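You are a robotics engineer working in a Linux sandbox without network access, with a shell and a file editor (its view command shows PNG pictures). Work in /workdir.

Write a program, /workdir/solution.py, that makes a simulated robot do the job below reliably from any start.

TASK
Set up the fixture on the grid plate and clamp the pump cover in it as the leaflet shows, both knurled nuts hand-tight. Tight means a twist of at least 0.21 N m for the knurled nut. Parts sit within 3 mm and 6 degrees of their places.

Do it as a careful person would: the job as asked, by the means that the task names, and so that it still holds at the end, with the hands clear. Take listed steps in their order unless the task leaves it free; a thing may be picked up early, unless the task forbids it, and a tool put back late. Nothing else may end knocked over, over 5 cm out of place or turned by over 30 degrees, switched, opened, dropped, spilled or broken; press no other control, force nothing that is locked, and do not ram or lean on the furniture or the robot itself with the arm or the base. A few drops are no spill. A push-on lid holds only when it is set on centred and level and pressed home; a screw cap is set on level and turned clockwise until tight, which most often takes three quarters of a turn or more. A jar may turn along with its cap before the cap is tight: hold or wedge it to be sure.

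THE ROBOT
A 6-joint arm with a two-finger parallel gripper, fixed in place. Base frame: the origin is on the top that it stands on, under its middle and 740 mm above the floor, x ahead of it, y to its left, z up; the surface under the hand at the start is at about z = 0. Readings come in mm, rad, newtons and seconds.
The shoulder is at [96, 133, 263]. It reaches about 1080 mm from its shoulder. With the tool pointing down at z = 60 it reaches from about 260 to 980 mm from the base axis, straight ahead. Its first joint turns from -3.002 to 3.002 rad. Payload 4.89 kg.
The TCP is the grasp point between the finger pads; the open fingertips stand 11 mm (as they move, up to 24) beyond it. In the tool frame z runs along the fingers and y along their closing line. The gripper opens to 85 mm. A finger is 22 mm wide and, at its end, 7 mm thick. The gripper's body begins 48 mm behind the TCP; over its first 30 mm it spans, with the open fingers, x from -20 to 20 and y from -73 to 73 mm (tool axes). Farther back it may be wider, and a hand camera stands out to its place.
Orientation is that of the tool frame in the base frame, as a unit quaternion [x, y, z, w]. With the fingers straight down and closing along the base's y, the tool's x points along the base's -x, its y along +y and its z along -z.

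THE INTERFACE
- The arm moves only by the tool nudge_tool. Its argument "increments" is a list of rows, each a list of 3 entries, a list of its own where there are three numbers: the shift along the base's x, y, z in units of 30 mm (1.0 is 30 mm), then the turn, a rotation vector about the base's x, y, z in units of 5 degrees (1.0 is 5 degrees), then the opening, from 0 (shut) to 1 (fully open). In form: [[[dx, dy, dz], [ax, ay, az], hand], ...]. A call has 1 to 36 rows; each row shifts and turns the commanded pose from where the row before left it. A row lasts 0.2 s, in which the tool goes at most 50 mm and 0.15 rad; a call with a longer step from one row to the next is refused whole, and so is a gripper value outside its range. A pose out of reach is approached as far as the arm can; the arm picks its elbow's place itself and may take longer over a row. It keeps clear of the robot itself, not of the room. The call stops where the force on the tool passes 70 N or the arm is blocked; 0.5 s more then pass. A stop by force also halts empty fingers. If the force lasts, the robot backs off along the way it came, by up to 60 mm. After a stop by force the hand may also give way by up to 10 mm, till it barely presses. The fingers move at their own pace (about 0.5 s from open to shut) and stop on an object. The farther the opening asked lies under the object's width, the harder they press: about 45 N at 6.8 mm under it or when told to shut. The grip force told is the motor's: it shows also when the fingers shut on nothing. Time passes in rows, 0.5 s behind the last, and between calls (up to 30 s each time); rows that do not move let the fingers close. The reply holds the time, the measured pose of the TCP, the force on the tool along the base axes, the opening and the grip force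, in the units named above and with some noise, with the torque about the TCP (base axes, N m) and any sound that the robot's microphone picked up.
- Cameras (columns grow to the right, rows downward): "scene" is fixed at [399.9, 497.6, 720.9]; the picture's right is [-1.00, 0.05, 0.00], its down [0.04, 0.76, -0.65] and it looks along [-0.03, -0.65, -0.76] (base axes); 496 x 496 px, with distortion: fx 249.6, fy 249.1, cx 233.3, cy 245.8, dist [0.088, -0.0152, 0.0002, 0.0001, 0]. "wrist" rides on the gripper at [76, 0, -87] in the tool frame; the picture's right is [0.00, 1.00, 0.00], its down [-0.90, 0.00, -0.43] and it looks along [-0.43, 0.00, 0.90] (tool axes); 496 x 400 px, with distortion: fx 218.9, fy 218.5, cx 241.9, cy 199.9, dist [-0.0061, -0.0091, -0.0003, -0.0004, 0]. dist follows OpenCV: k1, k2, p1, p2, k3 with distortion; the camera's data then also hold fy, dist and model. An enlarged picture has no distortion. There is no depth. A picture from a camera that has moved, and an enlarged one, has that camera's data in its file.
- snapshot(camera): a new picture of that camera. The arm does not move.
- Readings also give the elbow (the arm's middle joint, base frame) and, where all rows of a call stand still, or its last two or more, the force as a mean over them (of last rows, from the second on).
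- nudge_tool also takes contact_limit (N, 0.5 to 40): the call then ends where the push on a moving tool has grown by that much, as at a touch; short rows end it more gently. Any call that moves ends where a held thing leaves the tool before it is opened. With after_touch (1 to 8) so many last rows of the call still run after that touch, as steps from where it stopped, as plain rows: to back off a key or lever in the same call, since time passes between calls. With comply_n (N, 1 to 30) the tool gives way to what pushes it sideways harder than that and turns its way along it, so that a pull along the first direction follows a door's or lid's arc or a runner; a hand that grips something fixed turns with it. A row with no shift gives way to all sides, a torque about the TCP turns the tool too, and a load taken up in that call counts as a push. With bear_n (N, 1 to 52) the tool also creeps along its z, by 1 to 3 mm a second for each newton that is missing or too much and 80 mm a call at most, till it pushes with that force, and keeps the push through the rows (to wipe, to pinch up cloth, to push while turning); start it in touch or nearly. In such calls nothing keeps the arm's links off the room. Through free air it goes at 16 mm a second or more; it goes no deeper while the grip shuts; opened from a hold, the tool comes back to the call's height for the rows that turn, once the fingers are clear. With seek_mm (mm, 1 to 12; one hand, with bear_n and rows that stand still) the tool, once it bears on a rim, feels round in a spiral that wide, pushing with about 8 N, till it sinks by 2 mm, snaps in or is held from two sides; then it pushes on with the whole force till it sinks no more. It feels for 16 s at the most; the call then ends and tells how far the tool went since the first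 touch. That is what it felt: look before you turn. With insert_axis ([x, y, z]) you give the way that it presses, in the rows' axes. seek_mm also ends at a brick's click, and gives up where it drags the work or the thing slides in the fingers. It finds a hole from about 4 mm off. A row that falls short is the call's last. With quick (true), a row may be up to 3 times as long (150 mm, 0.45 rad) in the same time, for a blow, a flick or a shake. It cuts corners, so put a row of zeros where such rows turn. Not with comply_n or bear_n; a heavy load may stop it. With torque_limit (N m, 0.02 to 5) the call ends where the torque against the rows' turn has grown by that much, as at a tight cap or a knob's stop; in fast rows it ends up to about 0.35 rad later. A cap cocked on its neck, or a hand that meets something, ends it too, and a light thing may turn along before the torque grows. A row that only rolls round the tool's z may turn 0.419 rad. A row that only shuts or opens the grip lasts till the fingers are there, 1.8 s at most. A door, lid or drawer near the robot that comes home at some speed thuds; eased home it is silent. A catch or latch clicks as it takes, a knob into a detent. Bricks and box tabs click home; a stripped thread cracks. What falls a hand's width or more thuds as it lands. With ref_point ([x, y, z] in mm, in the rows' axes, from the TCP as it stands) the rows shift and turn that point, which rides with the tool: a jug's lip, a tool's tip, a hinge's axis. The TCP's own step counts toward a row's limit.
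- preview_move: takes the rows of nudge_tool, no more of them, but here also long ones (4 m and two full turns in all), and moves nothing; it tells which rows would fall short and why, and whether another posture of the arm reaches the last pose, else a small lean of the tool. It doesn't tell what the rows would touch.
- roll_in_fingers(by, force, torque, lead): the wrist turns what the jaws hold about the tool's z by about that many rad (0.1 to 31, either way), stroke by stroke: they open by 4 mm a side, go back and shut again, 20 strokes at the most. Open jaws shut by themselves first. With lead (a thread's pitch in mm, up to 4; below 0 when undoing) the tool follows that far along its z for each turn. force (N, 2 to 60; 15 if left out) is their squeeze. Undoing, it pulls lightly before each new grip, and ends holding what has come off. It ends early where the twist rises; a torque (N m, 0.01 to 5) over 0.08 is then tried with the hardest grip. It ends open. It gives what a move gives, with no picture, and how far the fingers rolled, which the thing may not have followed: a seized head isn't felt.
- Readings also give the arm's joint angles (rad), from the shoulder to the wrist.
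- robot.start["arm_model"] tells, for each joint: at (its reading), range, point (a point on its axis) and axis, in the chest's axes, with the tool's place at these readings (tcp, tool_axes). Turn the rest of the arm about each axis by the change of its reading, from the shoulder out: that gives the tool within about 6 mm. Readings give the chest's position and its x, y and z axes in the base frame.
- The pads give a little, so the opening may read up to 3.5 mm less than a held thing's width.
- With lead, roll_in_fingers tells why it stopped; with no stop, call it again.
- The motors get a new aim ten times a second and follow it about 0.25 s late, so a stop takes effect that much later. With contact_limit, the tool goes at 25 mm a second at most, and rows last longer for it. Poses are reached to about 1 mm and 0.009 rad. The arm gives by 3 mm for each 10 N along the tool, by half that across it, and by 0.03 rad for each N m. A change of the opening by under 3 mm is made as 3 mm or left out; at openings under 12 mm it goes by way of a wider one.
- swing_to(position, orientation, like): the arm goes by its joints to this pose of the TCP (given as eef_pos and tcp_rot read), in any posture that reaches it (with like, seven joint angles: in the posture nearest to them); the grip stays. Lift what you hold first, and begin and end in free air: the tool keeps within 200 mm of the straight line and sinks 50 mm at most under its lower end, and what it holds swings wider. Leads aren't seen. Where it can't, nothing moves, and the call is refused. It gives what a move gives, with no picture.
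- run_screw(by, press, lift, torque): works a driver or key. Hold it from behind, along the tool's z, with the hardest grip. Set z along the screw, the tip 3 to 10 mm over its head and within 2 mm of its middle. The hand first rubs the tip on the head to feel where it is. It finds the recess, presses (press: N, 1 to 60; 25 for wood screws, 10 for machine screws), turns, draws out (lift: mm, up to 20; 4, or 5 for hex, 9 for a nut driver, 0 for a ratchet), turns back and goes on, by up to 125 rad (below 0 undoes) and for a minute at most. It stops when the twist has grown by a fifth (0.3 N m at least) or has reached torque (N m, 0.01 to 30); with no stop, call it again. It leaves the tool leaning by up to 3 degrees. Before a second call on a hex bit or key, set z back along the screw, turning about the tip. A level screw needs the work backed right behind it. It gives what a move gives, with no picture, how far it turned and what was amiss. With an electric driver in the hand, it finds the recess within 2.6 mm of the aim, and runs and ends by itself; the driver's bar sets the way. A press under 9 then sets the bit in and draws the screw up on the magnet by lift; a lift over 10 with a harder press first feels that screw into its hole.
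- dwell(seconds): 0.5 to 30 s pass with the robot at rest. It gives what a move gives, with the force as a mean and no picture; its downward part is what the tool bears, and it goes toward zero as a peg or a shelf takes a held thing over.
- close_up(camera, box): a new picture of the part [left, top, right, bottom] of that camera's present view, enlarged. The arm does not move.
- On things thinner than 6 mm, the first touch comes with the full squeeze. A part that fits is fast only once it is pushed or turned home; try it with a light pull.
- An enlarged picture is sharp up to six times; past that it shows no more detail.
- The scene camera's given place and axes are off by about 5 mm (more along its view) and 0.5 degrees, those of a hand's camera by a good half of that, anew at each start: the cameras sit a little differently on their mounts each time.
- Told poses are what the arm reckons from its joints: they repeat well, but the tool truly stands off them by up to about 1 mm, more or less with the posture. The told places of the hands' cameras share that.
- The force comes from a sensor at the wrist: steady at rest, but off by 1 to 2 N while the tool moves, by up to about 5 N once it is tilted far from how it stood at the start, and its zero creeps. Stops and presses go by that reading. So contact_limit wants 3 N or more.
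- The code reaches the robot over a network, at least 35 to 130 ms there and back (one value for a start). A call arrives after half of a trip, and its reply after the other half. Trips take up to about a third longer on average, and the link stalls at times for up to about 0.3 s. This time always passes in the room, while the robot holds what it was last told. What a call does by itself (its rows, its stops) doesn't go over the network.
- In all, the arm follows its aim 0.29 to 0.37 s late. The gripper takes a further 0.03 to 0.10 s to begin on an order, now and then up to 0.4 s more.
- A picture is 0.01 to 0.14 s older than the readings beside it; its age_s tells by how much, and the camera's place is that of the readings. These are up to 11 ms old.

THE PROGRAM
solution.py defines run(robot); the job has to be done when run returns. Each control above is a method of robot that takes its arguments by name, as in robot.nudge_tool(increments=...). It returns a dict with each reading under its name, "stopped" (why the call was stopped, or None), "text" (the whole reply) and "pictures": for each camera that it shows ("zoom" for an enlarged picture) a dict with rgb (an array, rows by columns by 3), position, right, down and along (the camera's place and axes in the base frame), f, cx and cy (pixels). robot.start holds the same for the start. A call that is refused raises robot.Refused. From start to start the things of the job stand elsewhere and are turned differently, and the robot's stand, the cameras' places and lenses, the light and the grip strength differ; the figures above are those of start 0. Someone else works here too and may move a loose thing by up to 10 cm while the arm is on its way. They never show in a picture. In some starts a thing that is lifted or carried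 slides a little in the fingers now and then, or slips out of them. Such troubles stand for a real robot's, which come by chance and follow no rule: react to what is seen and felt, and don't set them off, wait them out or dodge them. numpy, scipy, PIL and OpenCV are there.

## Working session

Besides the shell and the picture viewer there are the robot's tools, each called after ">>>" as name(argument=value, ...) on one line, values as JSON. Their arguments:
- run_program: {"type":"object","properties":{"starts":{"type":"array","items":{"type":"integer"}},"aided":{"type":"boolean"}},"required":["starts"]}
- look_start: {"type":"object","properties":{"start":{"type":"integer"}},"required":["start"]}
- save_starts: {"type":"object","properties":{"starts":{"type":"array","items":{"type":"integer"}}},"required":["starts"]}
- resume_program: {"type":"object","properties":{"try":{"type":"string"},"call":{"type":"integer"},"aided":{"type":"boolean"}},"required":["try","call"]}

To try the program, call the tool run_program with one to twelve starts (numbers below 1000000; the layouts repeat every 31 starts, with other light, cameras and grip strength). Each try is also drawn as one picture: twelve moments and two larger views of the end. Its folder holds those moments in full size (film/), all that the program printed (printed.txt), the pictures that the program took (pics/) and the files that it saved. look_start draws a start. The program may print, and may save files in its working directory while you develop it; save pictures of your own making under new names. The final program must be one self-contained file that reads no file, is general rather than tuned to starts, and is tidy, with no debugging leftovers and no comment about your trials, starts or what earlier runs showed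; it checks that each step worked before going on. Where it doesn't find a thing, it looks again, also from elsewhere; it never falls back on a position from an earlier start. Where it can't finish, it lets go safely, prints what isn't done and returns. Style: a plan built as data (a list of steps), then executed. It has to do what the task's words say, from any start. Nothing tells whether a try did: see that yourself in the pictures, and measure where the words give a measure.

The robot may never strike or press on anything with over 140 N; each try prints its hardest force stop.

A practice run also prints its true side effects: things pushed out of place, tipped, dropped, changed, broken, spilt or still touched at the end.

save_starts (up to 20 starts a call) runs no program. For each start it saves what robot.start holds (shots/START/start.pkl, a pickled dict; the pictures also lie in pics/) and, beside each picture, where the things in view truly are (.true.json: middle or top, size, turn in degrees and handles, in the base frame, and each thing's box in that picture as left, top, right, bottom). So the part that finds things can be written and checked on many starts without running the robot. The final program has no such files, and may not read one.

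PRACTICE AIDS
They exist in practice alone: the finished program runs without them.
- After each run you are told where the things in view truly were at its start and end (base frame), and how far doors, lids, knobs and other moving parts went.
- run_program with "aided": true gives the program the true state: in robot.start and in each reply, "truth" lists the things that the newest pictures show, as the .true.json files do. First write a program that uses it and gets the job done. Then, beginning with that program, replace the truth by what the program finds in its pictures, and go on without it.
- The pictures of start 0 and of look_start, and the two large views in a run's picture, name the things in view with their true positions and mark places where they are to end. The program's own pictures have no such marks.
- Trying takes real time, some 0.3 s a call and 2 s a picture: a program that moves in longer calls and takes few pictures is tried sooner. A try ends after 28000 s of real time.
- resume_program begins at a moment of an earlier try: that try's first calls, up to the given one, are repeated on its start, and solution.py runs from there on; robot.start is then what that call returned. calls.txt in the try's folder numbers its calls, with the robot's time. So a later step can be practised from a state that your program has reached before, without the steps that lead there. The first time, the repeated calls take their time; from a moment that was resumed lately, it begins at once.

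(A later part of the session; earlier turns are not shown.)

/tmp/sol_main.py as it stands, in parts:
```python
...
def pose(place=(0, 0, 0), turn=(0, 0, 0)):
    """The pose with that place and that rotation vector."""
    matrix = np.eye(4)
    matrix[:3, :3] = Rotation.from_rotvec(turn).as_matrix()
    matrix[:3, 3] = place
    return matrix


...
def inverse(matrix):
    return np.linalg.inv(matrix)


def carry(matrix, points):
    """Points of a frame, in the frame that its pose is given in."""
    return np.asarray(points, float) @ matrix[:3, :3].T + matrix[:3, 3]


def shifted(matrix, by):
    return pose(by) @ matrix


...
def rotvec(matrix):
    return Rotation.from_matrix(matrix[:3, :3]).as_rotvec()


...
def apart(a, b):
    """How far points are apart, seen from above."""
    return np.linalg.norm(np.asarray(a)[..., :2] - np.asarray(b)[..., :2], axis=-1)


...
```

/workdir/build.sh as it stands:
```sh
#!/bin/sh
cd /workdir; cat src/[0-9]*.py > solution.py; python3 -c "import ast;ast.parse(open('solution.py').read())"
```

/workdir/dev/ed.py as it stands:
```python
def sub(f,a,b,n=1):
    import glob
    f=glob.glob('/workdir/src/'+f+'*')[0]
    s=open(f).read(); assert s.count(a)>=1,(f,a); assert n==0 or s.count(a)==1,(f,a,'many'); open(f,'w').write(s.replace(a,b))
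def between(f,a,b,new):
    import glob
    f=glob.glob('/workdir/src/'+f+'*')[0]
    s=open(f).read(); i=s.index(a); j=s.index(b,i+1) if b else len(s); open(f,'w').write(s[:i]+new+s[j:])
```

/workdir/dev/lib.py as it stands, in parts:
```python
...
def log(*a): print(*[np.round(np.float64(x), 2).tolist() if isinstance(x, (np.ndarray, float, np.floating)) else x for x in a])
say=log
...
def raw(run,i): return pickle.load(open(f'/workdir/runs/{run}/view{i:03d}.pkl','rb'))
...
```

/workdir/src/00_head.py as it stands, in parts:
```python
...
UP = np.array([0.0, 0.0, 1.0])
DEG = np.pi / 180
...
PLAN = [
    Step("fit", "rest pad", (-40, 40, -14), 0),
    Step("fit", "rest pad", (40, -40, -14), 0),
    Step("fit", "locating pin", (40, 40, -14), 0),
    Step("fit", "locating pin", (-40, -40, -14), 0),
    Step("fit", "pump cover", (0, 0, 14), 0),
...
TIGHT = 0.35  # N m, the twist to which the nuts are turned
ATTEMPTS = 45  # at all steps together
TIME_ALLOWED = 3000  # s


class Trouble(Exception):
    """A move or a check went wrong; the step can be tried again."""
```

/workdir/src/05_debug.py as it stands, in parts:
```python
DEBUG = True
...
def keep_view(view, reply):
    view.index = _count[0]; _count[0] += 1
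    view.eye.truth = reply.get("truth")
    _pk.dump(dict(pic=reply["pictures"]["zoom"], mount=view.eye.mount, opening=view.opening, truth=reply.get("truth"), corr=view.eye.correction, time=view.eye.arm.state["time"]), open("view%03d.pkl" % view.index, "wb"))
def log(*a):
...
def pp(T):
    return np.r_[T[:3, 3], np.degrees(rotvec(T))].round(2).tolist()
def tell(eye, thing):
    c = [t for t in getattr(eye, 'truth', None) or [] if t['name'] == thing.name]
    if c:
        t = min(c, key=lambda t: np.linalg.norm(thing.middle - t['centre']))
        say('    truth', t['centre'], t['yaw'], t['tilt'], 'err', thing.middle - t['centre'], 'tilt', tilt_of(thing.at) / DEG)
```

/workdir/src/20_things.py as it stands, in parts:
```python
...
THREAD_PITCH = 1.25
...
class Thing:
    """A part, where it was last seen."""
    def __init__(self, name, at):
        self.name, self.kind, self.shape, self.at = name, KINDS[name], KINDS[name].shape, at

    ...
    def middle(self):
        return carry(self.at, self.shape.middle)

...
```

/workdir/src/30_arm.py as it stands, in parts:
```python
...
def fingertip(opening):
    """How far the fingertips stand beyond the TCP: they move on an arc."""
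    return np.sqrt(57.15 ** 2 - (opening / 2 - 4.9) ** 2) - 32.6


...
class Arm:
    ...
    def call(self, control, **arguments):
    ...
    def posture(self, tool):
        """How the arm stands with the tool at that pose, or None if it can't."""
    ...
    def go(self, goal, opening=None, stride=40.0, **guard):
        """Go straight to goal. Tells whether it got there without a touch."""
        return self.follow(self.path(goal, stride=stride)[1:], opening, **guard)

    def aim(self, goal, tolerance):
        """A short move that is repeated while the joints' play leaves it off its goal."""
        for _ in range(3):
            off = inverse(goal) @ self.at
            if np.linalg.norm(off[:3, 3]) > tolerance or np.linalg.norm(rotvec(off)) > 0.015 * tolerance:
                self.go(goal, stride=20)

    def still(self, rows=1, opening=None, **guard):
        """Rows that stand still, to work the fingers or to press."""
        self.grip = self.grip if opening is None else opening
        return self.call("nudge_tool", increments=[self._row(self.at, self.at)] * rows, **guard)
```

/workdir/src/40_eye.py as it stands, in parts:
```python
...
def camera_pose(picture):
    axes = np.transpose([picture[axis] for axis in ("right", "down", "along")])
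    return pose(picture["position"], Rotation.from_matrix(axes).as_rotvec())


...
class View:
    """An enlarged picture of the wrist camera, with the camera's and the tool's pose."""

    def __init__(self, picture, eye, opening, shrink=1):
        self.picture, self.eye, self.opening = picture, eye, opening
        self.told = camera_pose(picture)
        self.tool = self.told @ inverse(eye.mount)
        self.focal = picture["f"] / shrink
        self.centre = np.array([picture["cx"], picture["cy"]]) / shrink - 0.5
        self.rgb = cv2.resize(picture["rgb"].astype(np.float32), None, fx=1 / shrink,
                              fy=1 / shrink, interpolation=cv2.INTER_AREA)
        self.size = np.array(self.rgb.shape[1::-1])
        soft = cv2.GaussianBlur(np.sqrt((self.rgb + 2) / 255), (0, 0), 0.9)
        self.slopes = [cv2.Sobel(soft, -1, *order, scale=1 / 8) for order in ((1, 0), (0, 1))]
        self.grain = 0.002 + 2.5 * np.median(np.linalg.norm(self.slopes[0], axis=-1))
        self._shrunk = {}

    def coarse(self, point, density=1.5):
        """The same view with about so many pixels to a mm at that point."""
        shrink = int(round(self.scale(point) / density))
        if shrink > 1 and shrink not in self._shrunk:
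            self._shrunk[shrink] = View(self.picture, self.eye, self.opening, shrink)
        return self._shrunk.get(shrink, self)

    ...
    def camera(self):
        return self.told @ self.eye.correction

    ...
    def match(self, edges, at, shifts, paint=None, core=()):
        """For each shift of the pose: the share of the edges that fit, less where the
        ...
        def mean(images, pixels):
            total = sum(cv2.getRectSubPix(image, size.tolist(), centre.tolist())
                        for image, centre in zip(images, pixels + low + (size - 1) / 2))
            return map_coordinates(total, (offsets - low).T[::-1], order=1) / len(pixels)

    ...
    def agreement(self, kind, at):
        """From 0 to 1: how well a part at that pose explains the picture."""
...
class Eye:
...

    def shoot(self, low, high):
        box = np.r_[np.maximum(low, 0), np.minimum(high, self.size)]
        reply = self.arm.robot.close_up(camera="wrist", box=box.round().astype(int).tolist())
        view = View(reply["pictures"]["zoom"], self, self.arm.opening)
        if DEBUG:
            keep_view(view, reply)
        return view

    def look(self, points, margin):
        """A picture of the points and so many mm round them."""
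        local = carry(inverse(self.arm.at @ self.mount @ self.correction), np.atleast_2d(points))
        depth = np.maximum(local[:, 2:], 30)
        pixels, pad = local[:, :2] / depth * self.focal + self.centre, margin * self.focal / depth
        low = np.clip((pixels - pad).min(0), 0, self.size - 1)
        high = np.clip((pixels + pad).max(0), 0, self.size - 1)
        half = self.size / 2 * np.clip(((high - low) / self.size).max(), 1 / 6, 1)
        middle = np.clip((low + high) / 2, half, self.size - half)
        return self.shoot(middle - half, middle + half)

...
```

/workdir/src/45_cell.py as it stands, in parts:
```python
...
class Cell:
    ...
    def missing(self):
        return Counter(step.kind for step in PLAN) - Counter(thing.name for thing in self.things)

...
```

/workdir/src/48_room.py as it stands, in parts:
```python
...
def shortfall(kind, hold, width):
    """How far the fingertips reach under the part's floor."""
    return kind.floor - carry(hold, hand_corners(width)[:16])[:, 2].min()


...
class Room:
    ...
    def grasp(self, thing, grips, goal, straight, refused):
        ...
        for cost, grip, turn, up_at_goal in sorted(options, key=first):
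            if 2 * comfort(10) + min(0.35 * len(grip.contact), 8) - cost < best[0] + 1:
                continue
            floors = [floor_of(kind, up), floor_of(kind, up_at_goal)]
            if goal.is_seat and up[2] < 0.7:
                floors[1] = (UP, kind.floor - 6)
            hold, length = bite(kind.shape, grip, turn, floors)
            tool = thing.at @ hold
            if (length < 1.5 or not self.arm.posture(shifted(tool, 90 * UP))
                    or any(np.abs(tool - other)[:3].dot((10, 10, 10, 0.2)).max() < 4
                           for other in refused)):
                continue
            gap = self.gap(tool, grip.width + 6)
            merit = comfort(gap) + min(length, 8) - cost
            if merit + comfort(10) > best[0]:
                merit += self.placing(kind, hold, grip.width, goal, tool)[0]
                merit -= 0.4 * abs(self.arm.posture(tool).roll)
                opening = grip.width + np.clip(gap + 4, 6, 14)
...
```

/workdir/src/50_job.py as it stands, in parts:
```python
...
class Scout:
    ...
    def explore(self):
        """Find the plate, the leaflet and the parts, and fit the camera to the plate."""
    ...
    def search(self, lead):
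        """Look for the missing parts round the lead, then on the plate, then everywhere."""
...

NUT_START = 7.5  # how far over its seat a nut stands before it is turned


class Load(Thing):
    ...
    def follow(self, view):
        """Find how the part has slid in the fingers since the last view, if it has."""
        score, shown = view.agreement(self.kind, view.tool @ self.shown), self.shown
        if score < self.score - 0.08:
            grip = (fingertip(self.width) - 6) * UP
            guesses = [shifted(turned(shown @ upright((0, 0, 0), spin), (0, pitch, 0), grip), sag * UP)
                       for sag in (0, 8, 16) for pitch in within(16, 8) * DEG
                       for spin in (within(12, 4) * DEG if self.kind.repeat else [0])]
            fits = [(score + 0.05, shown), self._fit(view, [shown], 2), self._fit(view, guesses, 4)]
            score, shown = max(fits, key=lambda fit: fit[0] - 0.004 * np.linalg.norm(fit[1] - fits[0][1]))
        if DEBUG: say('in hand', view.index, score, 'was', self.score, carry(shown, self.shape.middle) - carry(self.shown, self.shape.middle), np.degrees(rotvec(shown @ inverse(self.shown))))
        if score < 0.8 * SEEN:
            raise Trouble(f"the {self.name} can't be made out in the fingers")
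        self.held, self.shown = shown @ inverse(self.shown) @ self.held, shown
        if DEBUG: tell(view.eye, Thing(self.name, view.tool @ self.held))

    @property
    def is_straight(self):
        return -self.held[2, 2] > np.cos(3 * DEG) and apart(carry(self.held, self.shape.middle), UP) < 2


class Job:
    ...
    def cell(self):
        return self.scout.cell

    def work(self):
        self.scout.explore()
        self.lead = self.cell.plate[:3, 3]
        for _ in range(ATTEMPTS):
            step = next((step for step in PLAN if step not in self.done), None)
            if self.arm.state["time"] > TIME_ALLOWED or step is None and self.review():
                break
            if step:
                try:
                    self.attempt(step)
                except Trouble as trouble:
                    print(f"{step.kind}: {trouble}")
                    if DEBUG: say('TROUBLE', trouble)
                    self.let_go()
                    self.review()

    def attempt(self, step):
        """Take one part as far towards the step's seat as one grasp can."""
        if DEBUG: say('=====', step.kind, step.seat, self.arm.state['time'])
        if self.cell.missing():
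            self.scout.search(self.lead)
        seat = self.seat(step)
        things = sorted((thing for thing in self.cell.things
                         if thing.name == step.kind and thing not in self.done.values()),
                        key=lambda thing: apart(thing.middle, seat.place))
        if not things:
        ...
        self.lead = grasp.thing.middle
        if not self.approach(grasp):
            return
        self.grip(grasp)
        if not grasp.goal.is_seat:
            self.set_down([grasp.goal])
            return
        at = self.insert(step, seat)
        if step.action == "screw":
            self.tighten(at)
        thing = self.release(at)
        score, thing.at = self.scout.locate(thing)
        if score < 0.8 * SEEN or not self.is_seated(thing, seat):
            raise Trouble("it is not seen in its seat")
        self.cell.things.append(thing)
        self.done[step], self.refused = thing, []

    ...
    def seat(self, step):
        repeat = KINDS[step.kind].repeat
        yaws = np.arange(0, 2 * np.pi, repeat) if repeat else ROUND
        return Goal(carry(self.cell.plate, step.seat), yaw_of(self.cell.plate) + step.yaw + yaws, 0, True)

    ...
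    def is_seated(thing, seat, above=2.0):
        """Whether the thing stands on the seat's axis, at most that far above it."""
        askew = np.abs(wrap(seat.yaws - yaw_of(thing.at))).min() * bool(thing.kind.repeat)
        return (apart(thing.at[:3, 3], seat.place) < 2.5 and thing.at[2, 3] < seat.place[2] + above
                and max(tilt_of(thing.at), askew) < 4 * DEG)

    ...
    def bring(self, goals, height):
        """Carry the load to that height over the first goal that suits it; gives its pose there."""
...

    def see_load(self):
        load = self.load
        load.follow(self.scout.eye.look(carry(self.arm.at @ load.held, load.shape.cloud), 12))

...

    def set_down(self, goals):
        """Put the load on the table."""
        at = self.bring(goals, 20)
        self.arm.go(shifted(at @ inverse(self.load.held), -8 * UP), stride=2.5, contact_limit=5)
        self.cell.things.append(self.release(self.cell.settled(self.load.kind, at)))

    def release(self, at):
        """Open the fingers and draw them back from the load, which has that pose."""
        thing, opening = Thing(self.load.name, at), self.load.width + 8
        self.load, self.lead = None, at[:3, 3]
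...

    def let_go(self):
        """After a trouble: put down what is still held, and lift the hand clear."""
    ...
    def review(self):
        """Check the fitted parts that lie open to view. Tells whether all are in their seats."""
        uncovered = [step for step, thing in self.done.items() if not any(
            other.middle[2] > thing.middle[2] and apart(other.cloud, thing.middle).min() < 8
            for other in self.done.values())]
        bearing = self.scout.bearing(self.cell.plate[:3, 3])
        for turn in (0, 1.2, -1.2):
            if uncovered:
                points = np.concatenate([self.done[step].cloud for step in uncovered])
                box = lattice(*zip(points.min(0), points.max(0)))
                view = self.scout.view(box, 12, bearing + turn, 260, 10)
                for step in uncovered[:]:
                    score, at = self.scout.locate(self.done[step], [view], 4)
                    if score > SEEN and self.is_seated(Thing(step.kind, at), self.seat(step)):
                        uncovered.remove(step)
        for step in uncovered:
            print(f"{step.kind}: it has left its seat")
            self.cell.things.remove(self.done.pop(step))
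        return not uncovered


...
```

View /workdir/dev/m.png

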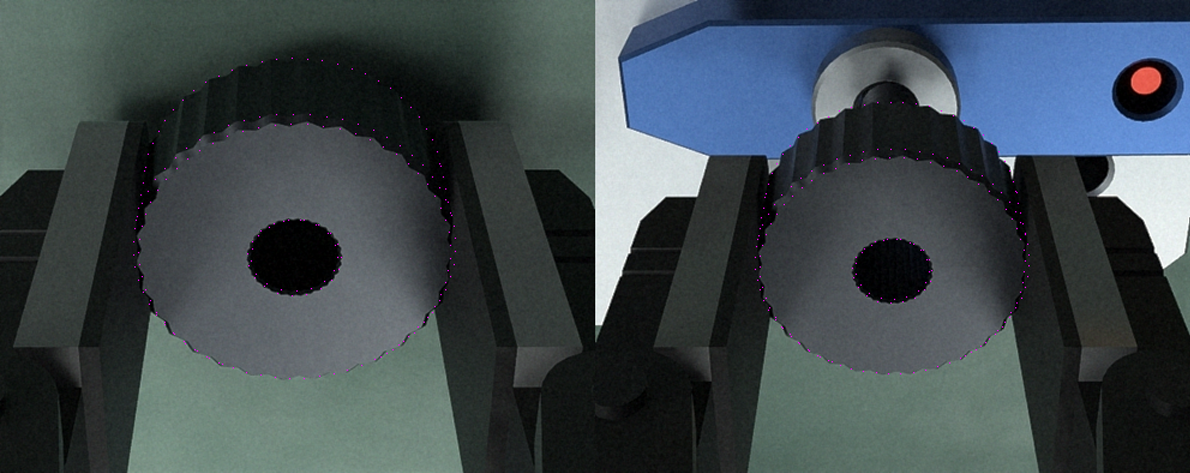

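```bash
cd /workdir && cat > dev/t1.py <<'E'
exec(open('/workdir/dev/lib.py').read())
import re
for run in ['014_start0']+['015_start%d'%k for k in range(2,8)]:
    L=open(f'/workdir/runs/{run}/log.txt').read().split('\n')
    last=None; D=[]
    for l in L:
        m=re.search(r' [\d.]+ (\[[-\d., ]+\]) \[',l)
        if l.startswith('      ') and m: last=np.array(eval(m.group(1)))
        m=re.match(r'in hand (\d+)',l)
        if m:
            d=raw(run,int(m.group(1))); T=camera_pose(d['pic'])@inverse(d['mount'])
            D.append(carry(inverse(T),last))
    D=np.array(D); print(run,pp(d['mount']),len(D),D.mean(0),D.std(0))
E
python dev/t1.py; ls runs/015_start4/pics | head -4; cat runs/015_start4/pics/000_wrist.json | head -c 900
```

```text
014_start0 [77.1, -0.4, -86.3, -20.0, -19.98, 88.24] 15 [ 0.48  0.03 -0.05] [0.47 0.49 0.15]
015_start2 [76.5, 0.8, -86.3, -19.85, -20.04, 88.26] 19 [-0.1   0.31  0.28] [0.38 0.26 0.3 ]
015_start3 [75.8, -0.3, -86.4, -19.9, -19.97, 88.31] 13 [ 0.05 -0.2  -0.02] [0.27 0.39 0.16]
015_start4 [77.0, -0.38, -86.5, -19.82, -19.9, 88.4] 15 [ 0.7  -0.05  0.03] [0.63 0.62 0.18]
015_start5 [75.6, 0.53, -86.5, -20.02, -19.83, 88.37] 5 [-0.73  0.28 -0.07] [0.47 0.25 0.13]
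015_start6 [76.5, 0.8, -86.4, -20.01, -20.06, 88.44] 12 [-0.28  0.36 -0.13] [0.39 0.47 0.16]
015_start7 [75.6, 0.52, -86.4, -20.0, -19.97, 88.39] 5 [-0.31 -0.01  0.01] [0.65 0.44 0.26]
000_scene.json
000_scene.png
000_wrist.json
000_wrist.png
{"position": [302.8, -287.8, 443.0], "right": [0.0022, 1.0, 0.0011], "down": [0.9039, -0.0024, 0.4277], "along": [0.4277, 0.0001, -0.9039], "f": 218.9, "cx": 241.9, "cy": 199.9, "fy": 218.5, "dist": [-0.0061, -0.0091, -0.0003, -0.0004, 0], "model": "radial", "age_s": 0.04}
```

```bash
cd /workdir && cat > solution.py <<'E'
import numpy as np
from scipy.spatial.transform import Rotation as R
np.set_printoptions(suppress=True,precision=2,linewidth=170)
def T(s):
    M=np.eye(4); M[:3,:3]=R.from_quat(s['tcp_rot']).as_matrix(); M[:3,3]=s['eef_pos']; return M
def C(p):
    M=np.eye(4); M[:3,:3]=R.from_matrix(np.transpose([p[a] for a in ('right','down','along')])).as_matrix(); M[:3,3]=p['position']; return M
def pp(M): return np.r_[M[:3,3],np.degrees(R.from_matrix(M[:3,:3]).as_rotvec())]
def run(robot):
    s=robot.start
    print('start',pp(np.linalg.inv(T(s))@C(s['pictures']['wrist'])), s['tcp_rot'])
    for k in range(7):
        s=robot.nudge_tool(increments=[[[0.3*(-1)**k,0.5,-0.2],[0,0,1.5*(1 if k<4 else -1)],1]]*4)
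        for j in range(2):
            r=robot.close_up(camera='wrist',box=[200,150,290,220])
            if k==0 and j==0: print(list(r), r['text'][:300])
            c=C(r['pictures']['zoom'])
            print(k,j,s['eef_pos'],r.get('eef_pos'),c[:3,3],pp(np.linalg.inv(T(s))@c), pp(np.linalg.inv(T(r))@c)[:3] if 'eef_pos' in r else '')
            if j==0: s=robot.nudge_tool(increments=[[[0,0,0],[0,0,0],1]])
    print(s['tcp_rot'])
E
```

```text
(no output)
```

>>> run_program(starts=[4], aided=true)

```text
start 4: the program ran to its end; ended at 19 s after 28 calls; force stops 0; side effects: none; picture: runs/020_start4/film.png
truly, at the start (base frame, mm): rest pad middle [577.0, -218.0, 14.0], turned 76.0 degrees; rest pad middle [849.0, -173.0, 14.0], turned -56.0 degrees; locating pin middle [631.0, -320.0, 20.0], turned 73.0 degrees; locating pin middle [958.0, -142.0, 20.0], turned -101.0 degrees; heel post middle [957.0, -332.0, 26.0], turned -111.0 degrees; heel post middle [565.0, -442.0, 26.0], turned -78.0 degrees; datum ball middle [875.0, -135.0, 25.0], turned -59.0 degrees; pump cover middle [303.0, 105.0, 17.0], turned -124.0 degrees; clamp strap middle [538.0, 149.0, 6.0], turned -21.0 degrees; thick washer middle [790.0, -110.0, 17.0], turned 129.0 degrees; clamp strap middle [670.0, -13.0, 6.0], turned 159.0 degrees; thick washer middle [753.0, -74.0, 17.0], turned 135.0 degrees; knurled nut middle [724.0, 61.0, 9.0], turned -157.0 degrees; knurled nut middle [499.0, -183.0, 9.0], turned 81.0 degrees; leaflet middle [334.0, -245.0, 133.0], turned 134.0 degrees
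truly, at the end (base frame, mm): rest pad middle [577.0, -218.0, 14.0], turned 76.0 degrees; rest pad middle [849.0, -173.0, 14.0], turned -56.0 degrees; locating pin middle [631.0, -320.0, 20.0], turned 73.0 degrees; locating pin middle [958.0, -142.0, 20.0], turned -101.0 degrees; heel post middle [957.0, -332.0, 26.0], turned -111.0 degrees; heel post middle [565.0, -442.0, 26.0], turned -78.0 degrees; datum ball middle [875.0, -135.0, 25.0], turned -59.0 degrees; pump cover middle [303.0, 105.0, 17.0], turned -124.0 degrees; clamp strap middle [538.0, 149.0, 6.0], turned -21.0 degrees; thick washer middle [790.0, -110.0, 17.0], turned 129.0 degrees; clamp strap middle [670.0, -13.0, 6.0], turned 159.0 degrees; thick washer middle [753.0, -74.0, 17.0], turned 135.0 degrees; knurled nut middle [724.0, 61.0, 9.0], turned -157.0 degrees; knurled nut middle [499.0, -183.0, 9.0], turned 81.0 degrees; leaflet middle [334.0, -245.0, 133.0], turned 134.0 degrees
start [ 77.    -0.38 -86.5  -19.82 -19.9   88.4 ] [0.001, 1.0, 0.001, 0.0]
['stopped', 'text', '5.51 times; it has an f, cx and cy of its own', 'truth', 'pictures'] 5.51 times; it has an f, cx and cy of its own
0 0 [415.8, -227.2, 332.5] None [ 348.9 -266.2  418.7] [ 77.23  -0.18 -86.39 -19.87 -19.87  88.45] 
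0 1 [415.6, -227.5, 332.3] None [ 348.8 -266.2  418.6] [ 77.16  -0.07 -86.34 -19.89 -19.91  88.41] 
1 0 [380.0, -167.3, 308.6] None [ 341.5 -233.4  395.3] [ 77.03   0.06 -86.22 -20.02 -19.81  88.38] 
1 1 [380.1, -167.3, 308.5] None [ 341.5 -233.5  395.2] [ 77.08   0.25 -86.3  -19.96 -19.85  88.45] 
2 0 [415.6, -107.2, 284.5] None [ 415.  -183.5  371.4] [ 76.67   0.51 -86.57 -20.04 -19.81  88.34] 
2 1 [415.5, -107.4, 284.5] None [ 414.7 -183.7  371.4] [ 76.79   0.58 -86.47 -20.16 -19.89  88.41] 
3 0 [379.9, -47.1, 260.1] None [ 417.2 -113.8  346.7] [ 76.57   0.75 -86.47 -20.19 -19.89  88.43] 
3 1 [380.1, -47.2, 260.3] None [ 417.3 -114.2  346.7] [ 76.63   0.94 -86.4  -20.11 -19.88  88.4 ] 
4 0 [415.8, 12.6, 236.2] None [415.1 -63.8 322.9] [ 76.77   0.82 -86.37 -20.1  -19.89  88.39] 
4 1 [415.7, 12.4, 236.3] None [415.1 -64.  322.8] [ 76.77   0.83 -86.17 -20.1  -19.95  88.39] 
5 0 [379.6, 72.6, 213.1] None [340.4   6.  299.2] [ 77.28   0.31 -86.1  -20.   -19.86  88.29] 
5 1 [379.4, 72.5, 213.1] None [340.6   5.8 299.2] [ 77.16   0.12 -86.1  -20.03 -19.85  88.38] 
6 0 [416.0, 133.6, 188.6] None [349.5  95.  275.4] [ 77.44  -0.49 -86.31 -20.02 -19.96  88.38] 
6 1 [416.0, 133.4, 188.8] None [349.4  94.7 275.4] [ 77.36  -0.4  -86.3  -19.92 -19.92  88.32] 
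[-0.257, 0.966, 0.0, -0.002]
```

```bash
cd /workdir && cat > solution.py <<'E'
import numpy as np
Z = [0, 0, 0]
def run(robot):
    def n(rows, **k):
        s = robot.nudge_tool(increments=rows, **k)
        print(k or '', s['time'], s['eef_pos'], s['contact_force'], s['ft_torque'], s['opening'], round(s['joint angles'][-1],2), (s['stopped'] or '')[:70], [l for l in s['text'].split('\n') if l.startswith(('the tool','heard','sound'))])
        return s
    def tr():
        print('   ', *[(t['name'][-3:], [round(c,1) for c in t['centre']], t['tilt']) for t in robot.snapshot(camera='wrist')['truth'] if t['name'][-3:] in ('nut', 'her') and t['centre'][2] > 21])
    tr()
    n([[Z,Z,0]]*2, bear_n=8)
    n([[Z,Z,0]]*2, bear_n=10, seek_mm=3, insert_axis=[0,0,-1])
    tr()
    n([[Z,[0,0,-3],0]]*6, bear_n=8)
    n([[[0,0,1/30],Z,0]]*6, contact_limit=5)
    n([[Z,Z,0]]*2, bear_n=8)
    n([[Z,[0,0,-3],0]]*6, bear_n=8)
    n([[[0,0,1/30],Z,0]]*6, contact_limit=5)
    tr()
E
grep -n "^30[5-8] " runs/015_start3/calls.txt
```

```text
305:305 391.7 s nudge_tool
306:306 392.7 s nudge_tool
307:307 394.3 s nudge_tool
308:308 458.9 s roll_in_fingers
```

>>> resume_program(try="015_start3", call=330, aided=true)

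```text
start 3: the program ran to its end; ended at 602 s after 10 calls; force stops 0; side effects: fixture nut is still touched; picture: runs/021_start3/film.png
truly, at the start (base frame, mm): rest pad middle [754.0, -247.0, 14.0], turned -153.0 degrees; rest pad middle [464.0, -203.0, 14.0], turned 124.0 degrees; locating pin middle [546.0, -255.0, 20.0], turned 87.0 degrees; locating pin middle [822.0, -420.0, 20.0], turned -103.0 degrees; heel post middle [813.0, -34.0, 26.0], turned -31.0 degrees; heel post middle [483.0, -304.0, 26.0], turned 126.0 degrees; datum ball middle [790.0, -222.0, 25.0], turned -52.0 degrees; pump cover middle [310.0, -7.0, 17.0], turned 127.0 degrees; clamp strap middle [420.0, 158.0, 6.0], turned -130.0 degrees; thick washer middle [753.0, -145.0, 17.0], turned 135.0 degrees; clamp strap middle [529.0, 130.0, 6.0], turned -135.0 degrees; thick washer middle [718.0, -110.0, 17.0], turned 135.0 degrees; knurled nut middle [590.0, -27.0, 9.0], turned 43.0 degrees; knurled nut middle [650.0, 64.0, 9.0], turned -41.0 degrees
truly, at the end (base frame, mm): rest pad middle [565.0, -85.0, 22.0], turned -145.0 degrees; locating pin middle [509.0, -141.0, 28.0], turned 99.0 degrees; locating pin middle [622.0, -142.0, 28.0], turned -84.0 degrees; heel post middle [481.0, -57.0, 34.0], turned -99.0 degrees; heel post middle [650.0, -226.0, 34.0], turned 167.0 degrees; datum ball middle [790.0, -222.0, 25.0], turned -52.0 degrees; pump cover middle [565.0, -141.0, 53.0], turned 134.0 degrees; clamp strap middle [505.0, -81.0, 56.0], turned 135.0 degrees; thick washer middle [508.0, -85.0, 65.0], turned 132.0 degrees; clamp strap middle [626.0, -202.0, 56.0], turned -45.0 degrees; thick washer middle [622.0, -198.0, 65.0], turned 124.0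 degrees; knurled nut middle [622.0, -198.0, 77.0], turned 34.0 degrees; knurled nut middle [509.0, -85.0, 84.0], turned 107.0 degrees; leaflet middle [360.0, -376.0, 133.0], turned 139.0 degrees
    ('her', [508.0, -85.0, 65.0], 0) ('her', [622.0, -198.0, 65.0], 0) ('nut', [622.0, -198.0, 77.0], 0) ('nut', [511.0, -85.0, 86.0], 8)
{'bear_n': 8} 587.1 [507.5, -85.1, 104.5] [-2.1, 1.6, 10.6] [-0.02, 0.09, 0.0] 31.0 -0.48  []
{'bear_n': 10, 'seek_mm': 3, 'insert_axis': [0, 0, -1]} 594.0 [505.0, -85.3, 102.4] [0.5, 1.2, 0.3] [-0.08, -0.01, 0.01] 30.2 -0.5 stopped in row 2: it sank and bears again, or is held from two sides;  ['the tool went since the first touch: [-2.7, 0.0, -2.2]']
    ('her', [508.0, -85.0, 65.0], 0) ('her', [622.0, -198.0, 65.0], 0) ('nut', [622.0, -198.0, 77.0], 0) ('nut', [509.0, -85.0, 84.0], 0)
{'bear_n': 8} 596.2 [508.7, -81.2, 101.9] [10.4, 16.2, 4.4] [0.13, -0.04, 0.09] 31.0 1.09  []
{'contact_limit': 5} 597.3 [508.8, -81.2, 101.9] [0.8, 0.9, 0.3] [-0.02, 0.05, 0.03] 31.0 1.09 stopped in row 3: the force on the tool changed by as much as was aske []
{'bear_n': 8} 598.5 [508.8, -81.2, 101.9] [-2.3, 1.7, 10.9] [-0.01, 0.09, 0.03] 31.0 1.09  []
{'bear_n': 8} 600.5 [512.8, -84.2, 101.6] [9.0, -8.0, 6.4] [-0.05, 0.0, 0.07] 31.0 2.67  []
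{'contact_limit': 5} 601.7 [512.8, -84.3, 101.6] [0.6, -0.9, -0.2] [0.0, 0.04, 0.0] 31.0 2.67 stopped in row 3: the force on the tool changed by as much as was aske []
    ('her', [508.0, -85.0, 65.0], 0) ('her', [622.0, -198.0, 65.0], 0) ('nut', [622.0, -198.0, 77.0], 0) ('nut', [509.0, -85.0, 84.0], 0)
```

```bash
cd /workdir && cat > solution.py <<'E'
import numpy as np
Z = [0, 0, 0]
def run(robot):
    def pr(k,s):
        print(k or '', s['time'], s['eef_pos'], s['contact_force'], s['ft_torque'], s['opening'], round(s['joint angles'][-1],2), (s['stopped'] or '')[:70], [l for l in s['text'].split('\n') if l.startswith(('the tool','heard','sound','fingers r','strokes'))])
        return s
    def n(rows, **k): return pr(k,robot.nudge_tool(increments=rows, **k))
    def tr():
        print('   ', *[(t['name'][-3:], [round(c,1) for c in t['centre']], t['tilt'],t['yaw']) for t in robot.snapshot(camera='wrist')['truth'] if t['name'][-3:] in ('nut',) and t['centre'][2] > 21])
    tr()
    n([[Z,Z,0]]*2, bear_n=10, seek_mm=3, insert_axis=[0,0,-1])
    tr()
    pr('roll',robot.roll_in_fingers(by=3,force=20,lead=1.25))
    tr()
    for k in range(4):
        s=pr('roll',robot.roll_in_fingers(by=31,force=20,lead=1.25,torque=0.35))
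        tr()
        if s['stopped']: break
    n([[Z,Z,0]]*3)
    for k in range(8):
        n([[Z,[0,0,-0.1],0]]+[[Z,Z,0]]*2)
    tr()
E
```

```text
(no output)
```

>>> resume_program(try="015_start3", call=307, aided=true)

```text
start 3: the program ran to its end; ended at 592 s after 21 calls; force stops 0; side effects: fixture nut is still touched; picture: runs/022_start3/film.png
truly, at the start (base frame, mm): rest pad middle [754.0, -247.0, 14.0], turned -153.0 degrees; rest pad middle [464.0, -203.0, 14.0], turned 124.0 degrees; locating pin middle [546.0, -255.0, 20.0], turned 87.0 degrees; locating pin middle [822.0, -420.0, 20.0], turned -103.0 degrees; heel post middle [813.0, -34.0, 26.0], turned -31.0 degrees; heel post middle [483.0, -304.0, 26.0], turned 126.0 degrees; datum ball middle [790.0, -222.0, 25.0], turned -52.0 degrees; pump cover middle [310.0, -7.0, 17.0], turned 127.0 degrees; clamp strap middle [420.0, 158.0, 6.0], turned -130.0 degrees; thick washer middle [753.0, -145.0, 17.0], turned 135.0 degrees; clamp strap middle [529.0, 130.0, 6.0], turned -135.0 degrees; thick washer middle [718.0, -110.0, 17.0], turned 135.0 degrees; knurled nut middle [590.0, -27.0, 9.0], turned 43.0 degrees; knurled nut middle [650.0, 64.0, 9.0], turned -41.0 degrees
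truly, at the end (base frame, mm): locating pin middle [509.0, -141.0, 28.0], turned 99.0 degrees; locating pin middle [622.0, -142.0, 28.0], turned -84.0 degrees; heel post middle [650.0, -226.0, 34.0], turned 167.0 degrees; datum ball middle [790.0, -222.0, 25.0], turned -52.0 degrees; pump cover middle [565.0, -141.0, 53.0], turned 134.0 degrees; clamp strap middle [505.0, -81.0, 56.0], turned 135.0 degrees; thick washer middle [508.0, -85.0, 65.0], turned 132.0 degrees; clamp strap middle [626.0, -202.0, 56.0], turned -45.0 degrees; thick washer middle [622.0, -198.0, 65.0], turned 124.0 degrees; knurled nut middle [622.0, -198.0, 77.0], turned 30.0 degrees; knurled nut middle [650.0, 64.0, 9.0], turned -41.0 degrees; leaflet middle [360.0, -376.0, 133.0], turned 139.0 degrees
    ('nut', [622.0, -198.0, 84.0], 0, 46.0)
{'bear_n': 10, 'seek_mm': 3, 'insert_axis': [0, 0, -1]} 400.8 [620.9, -199.0, 103.3] [0.6, -0.1, 0.6] [-0.01, 0.0, 0.01] 30.2 1.76 stopped in row 2: it sank and bears again, or is held from two sides;  ['the tool went since the first touch: [-0.4, -0.1, -0.2]']
    ('nut', [622.0, -198.0, 84.0], 0, 47.0)
roll 425.1 [621.5, -198.1, 102.9] [0.0, 0.1, -0.1] [-0.02, 0.01, 0.01] 46.1 1.62  ['fingers rolled: 3.002', 'strokes: 3']
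    ('nut', [622.0, -198.0, 84.0], 0, -125.0)
roll 490.8 [621.8, -197.8, 99.4] [-0.2, 0.3, 0.1] [-0.06, -0.04, 0.0] 46.8 2.68  ['fingers rolled: 16.755', 'strokes: 6']
    ('nut', [622.0, -198.0, 81.0], 0, -6.0)
roll 554.5 [622.6, -198.2, 95.1] [-0.5, 0.5, 0.1] [-0.06, -0.07, 0.01] 46.8 2.68  ['fingers rolled: 15.708', 'strokes: 6']
    ('nut', [622.0, -198.0, 77.0], 0, 174.0)
roll 579.2 [622.1, -198.0, 94.0] [-0.2, 0.5, 0.0] [-0.09, -0.04, 0.0] 46.1 0.85 the twist at the wrist rose to the torque asked for ['fingers rolled: 2.217', 'strokes: 3']
    ('nut', [622.0, -198.0, 77.0], 0, 32.0)
 581.2 [622.1, -198.0, 94.2] [-0.3, 0.5, 1.1] [-0.06, 0.09, 0.1] 31.0 0.84  []
 582.6 [622.1, -198.0, 94.1] [0.4, -0.3, 0.4] [0.0, 0.17, 0.22] 31.0 0.84  []
 584.0 [622.1, -198.0, 94.1] [0.6, -0.3, 0.1] [-0.13, -0.17, 0.41] 31.0 0.85  []
 585.3 [622.1, -198.0, 94.0] [-0.3, 0.2, 0.9] [0.0, 0.16, 0.31] 31.0 0.86  []
 586.7 [622.1, -198.0, 94.0] [-0.4, 0.1, 0.2] [-0.12, -0.25, 0.33] 31.0 0.86  []
 588.1 [622.0, -198.0, 93.9] [-0.3, 0.3, 1.2] [0.01, 0.21, 0.28] 31.3 0.87  []
 589.5 [622.0, -198.0, 93.9] [0.8, -0.1, 0.0] [-0.12, -0.05, 0.4] 31.3 0.88  []
 590.9 [622.0, -197.9, 93.9] [0.7, -0.3, 0.1] [-0.07, -0.04, 0.37] 31.3 0.89  []
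 592.3 [622.0, -197.9, 93.8] [0.7, -0.3, 0.0] [-0.08, -0.02, 0.36] 31.3 0.9  []
    ('nut', [622.0, -198.0, 77.0], 0, 30.0)
```

```bash
cd /workdir && cat dev/ed.py && cat > dev/e1.py <<'E'
exec(open('/workdir/dev/ed.py').read())
sub('40','''    def __init__(self, picture, eye, opening, shrink=1):
        self.picture, self.eye, self.opening = picture, eye, opening
        self.told = camera_pose(picture)
        self.tool = self.told @ inverse(eye.mount)
''','''    def __init__(self, picture, eye, tool, opening, shrink=1):
        self.picture, self.eye, self.tool, self.opening = picture, eye, tool, opening
''')
sub('40','View(self.picture, self.eye, self.opening, shrink)','View(self.picture, self.eye, self.tool, self.opening, shrink)')
sub('40','return self.told @ self.eye.correction','return self.tool @ self.eye.mount @ self.eye.correction')
between('40','    def shoot(self, low, high):','    def look(self, points','''    def shoot(self, low, high):
        """A view of that part of the picture, placed where the arm reckons its tool to be."""
        box = np.r_[np.maximum(low, 0), np.minimum(high, self.size)]
        reply = self.arm.robot.close_up(camera="wrist", box=box.round().astype(int).tolist())
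        picture = reply["pictures"]["zoom"]
        tool = pose(self.arm.at[:3, 3], rotvec(camera_pose(picture) @ inverse(self.mount)))
        view = View(picture, self, tool, self.arm.opening)
        if DEBUG: keep_view(view, reply)
        return view

''')
sub('05','mount=view.eye.mount,','mount=view.eye.mount, tool=view.tool,')
between('30','    def aim(self, goal','    def still(','''    def aim(self, goal, tolerance):
        """A short, careful move that is repeated while the joints' play leaves it off its goal."""
        for _ in range(3):
            off = np.linalg.norm((goal - self.at)[:3, 3] * (1, 1, 0.5))
            askew = np.linalg.norm(rotvec(inverse(goal) @ self.at))
            if max(off, 60 * askew) < tolerance or not self.go(goal, stride=5, contact_limit=8):
                break

    def press(self):
        """From a touch, bear down lightly: a part then rests on its support, not in the fingers."""
        touching = self.state["contact_force"][2]
        for _ in range(3):
            if self.state["contact_force"][2] < max(touching + 6, 4):
                self.go(shifted(self.at, -1.8 * UP))

''')
sub('48','''            if (length < 1.5 or not self.arm.posture(shifted(tool, 90 * UP))
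''','''            if (length < 1.5 or straight and apart(hold[:3, 3], UP) > 1
                    or not self.arm.posture(shifted(tool, 90 * UP))
''')
sub('00','''ATTEMPTS = 45  # at all steps together
TIME_ALLOWED = 3000  # s
''','''ATTEMPTS = 10  # at each step
TIME_ALLOWED = 3000  # s
''')
sub('50','''NUT_START = 7.5  # how far over its seat a nut stands before it is turned
''','''NUT_START = 7.5  # how far over its seat a nut stands before it is turned
HOVER = 22  # how far over the fixture a part is looked at before it goes in
''')
sub('50','''        self.held, self.shown = shown @ inverse(self.shown) @ self.held, shown
        if DEBUG: tell(view.eye, Thing(self.name, view.tool @ self.held))
''','''        slide = shown @ inverse(self.shown)
        self.held, self.shown = slide @ self.held, shown
        if DEBUG: tell(view.eye, Thing(self.name, view.tool @ self.held))
        return np.linalg.norm(carry(slide, grip) - grip), np.linalg.norm(rotvec(slide))
''')
sub('50','''        """Find how the part has slid in the fingers since the last view, if it has."""
        score, shown = view.agreement(self.kind, view.tool @ self.shown), self.shown
        if score < self.score - 0.08:
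            grip = (fingertip(self.width) - 6) * UP
''','''        """Find how far the part has slid and turned in the fingers since the last view."""
        score, shown = view.agreement(self.kind, view.tool @ self.shown), self.shown
        grip = (fingertip(self.width) - 6) * UP
        if score < self.score - 0.08:
''')
sub('50','''        return -self.held[2, 2] > np.cos(3 * DEG) and apart(carry(self.held, self.shape.middle), UP) < 2
''','''        off_axis = apart(carry(self.held, self.shape.middle), UP)
        return -self.held[2, 2] > np.cos(3 * DEG) and off_axis < 2.5
''')
between('50','    def work(self):','    def attempt(self','''    def work(self):
        self.scout.explore()
        self.lead, attempts = self.cell.plate[:3, 3], Counter()
        while len(self.done) < len(PLAN) or not self.review():
            step = next(step for step in PLAN if step not in self.done)
            attempts[step] += 1
            if attempts[step] > ATTEMPTS or self.arm.state["time"] > TIME_ALLOWED:
                raise Trouble(f"the {step.kind} gives too much trouble")
            try:
                self.attempt(step)
            except Trouble as trouble:
                print(f"{step.kind}: {trouble}")
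                if DEBUG: say('TROUBLE', trouble)
                self.recover()

    def recover(self):
        """Free the hand, find what has gone astray, and check what was done before."""
        with suppress(Trouble):
            self.let_go()
            if self.cell.missing():
                self.scout.search(self.lead)
            if not self.cell.missing():
                self.review()

''')
between('50','    def see_load(self):','    def set_down(self','''    def line_up(self, step, at):
        """See how the load lies in the fingers, and bring it just over its pose in the seat."""
        arm, load = self.arm, self.load
        if arm.opening < load.width / 2:
            raise Trouble("it has slipped out of the fingers")
        slid, turn = load.follow(self.scout.eye.look(carry(arm.at @ load.held, load.shape.cloud), 12))
        if slid > 9 or turn > 20 * DEG or step.action == "screw" and not load.is_straight:
            raise Trouble("it has slid too far in the fingers")
        arm.aim(shifted(at @ inverse(load.held), (load.kind.entry + 3) * UP), 0.6)

    def lower(self, step, at):
        """Lower the load to its pose in the seat, feeling for that. Tells whether it got there."""
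        arm, load, is_nut = self.arm, self.load, step.action == "screw"
        tool = at @ inverse(load.held)
        end = NUT_START if is_nut else max(shortfall(load.kind, inverse(load.held), load.width), 0)
        if arm.at[2, 3] > tool[2, 3] + end - 3:
            arm.go(shifted(tool, (end - 4) * UP), stride=2, contact_limit=8)
        is_held = True
        if is_nut or arm.at[2, 3] > tool[2, 3] + end + 1.5:
            is_held = arm.still(2, bear_n=12, seek_mm=4, insert_axis=[0, 0, -1])["stopped"]
        if DEBUG: say('depth', (arm.at - tool)[:3, 3], 'end', end)
        return arm.at[2, 3] < tool[2, 3] + end + 1.5 and (not is_nut or "sank" in (is_held or ""))

    def insert(self, step, seat):
        """Take the load into its seat, unless it has already entered it; gives its pose there."""
        arm, load, entry = self.arm, self.load, self.load.kind.entry
        if self.is_seated(load, seat, entry):
            at = shifted(load.at, (seat.place - load.at[:3, 3]) * UP)
        else:
            at = self.bring([seat], entry + HOVER)
            self.line_up(step, at)
        for tries_left in (2, 1, 0):
            if self.lower(step, at):
                return at
            rise = at[2, 3] + entry + HOVER - (arm.at @ load.held)[2, 3]
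            if not arm.go(shifted(arm.at, rise * UP), stride=4, contact_limit=20):
                self.load = None
                raise Trouble("it has jammed on its way in")
            if tries_left:
                self.line_up(step, at)
        raise Trouble("it does not go into its seat")

    def tighten(self, at):
        """Run the nut down till the twist asked for is reached; undo it if it binds too early."""
        arm, load, self.load = self.arm, self.load, None
        for _ in range(5):
            stopped = arm.call("roll_in_fingers", by=31, force=20, torque=TIGHT,
                               lead=THREAD_PITCH)["stopped"] or ""
            left = (arm.at @ load.held)[2, 3] - at[2, 3]
            if DEBUG: say('left', left)
            if stopped or left < -3:
                break
        if "torque asked" in stopped and left < NUT_START / 2:
            self.load = load
            return
        if arm.opening > load.width / 2:
            arm.call("roll_in_fingers", by=-31, force=30, lead=-THREAD_PITCH)
            self.load = load if abs(arm.opening - load.width) < 3 else None
        raise Trouble("it did not run down tight")

''')
sub('50','''        if step.action == "screw":
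            self.tighten(at)
        thing = self.release(at)
''','''        if step.action == "screw":
            self.tighten(at)
        else:
            self.arm.press()
        thing = self.release(at)
''')
sub('50','''stride=2.5, contact_limit=5)
''','''stride=2.5, contact_limit=5)
        self.arm.press()
''')
sub('50','''            other.middle[2] > thing.middle[2] and apart(other.cloud, thing.middle).min() < 8
            for other in self.done.values())]
''','''            other.middle[2] > thing.middle[2] and apart(other.cloud, thing.middle).min() < 8
            for other in self.cell.things)]
''')
E
python dev/e1.py && sed -i 's/v=View(d\[.pic.\],eye_of(run),d\[.opening.\])/v=View(d["pic"],eye_of(run),d.get("tool",camera_pose(d["pic"])@inverse(d["mount"])),d["opening"])/' dev/lib.py && sh build.sh && python -c "import solution"
```

```text
def sub(f,a,b,n=1):
    import glob
    f=glob.glob('/workdir/src/'+f+'*')[0]
    s=open(f).read(); assert s.count(a)>=1,(f,a); assert n==0 or s.count(a)==1,(f,a,'many'); open(f,'w').write(s.replace(a,b))
def between(f,a,b,new):
    import glob
    f=glob.glob('/workdir/src/'+f+'*')[0]
    s=open(f).read(); i=s.index(a); j=s.index(b,i+1) if b else len(s); open(f,'w').write(s[:i]+new+s[j:])
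```

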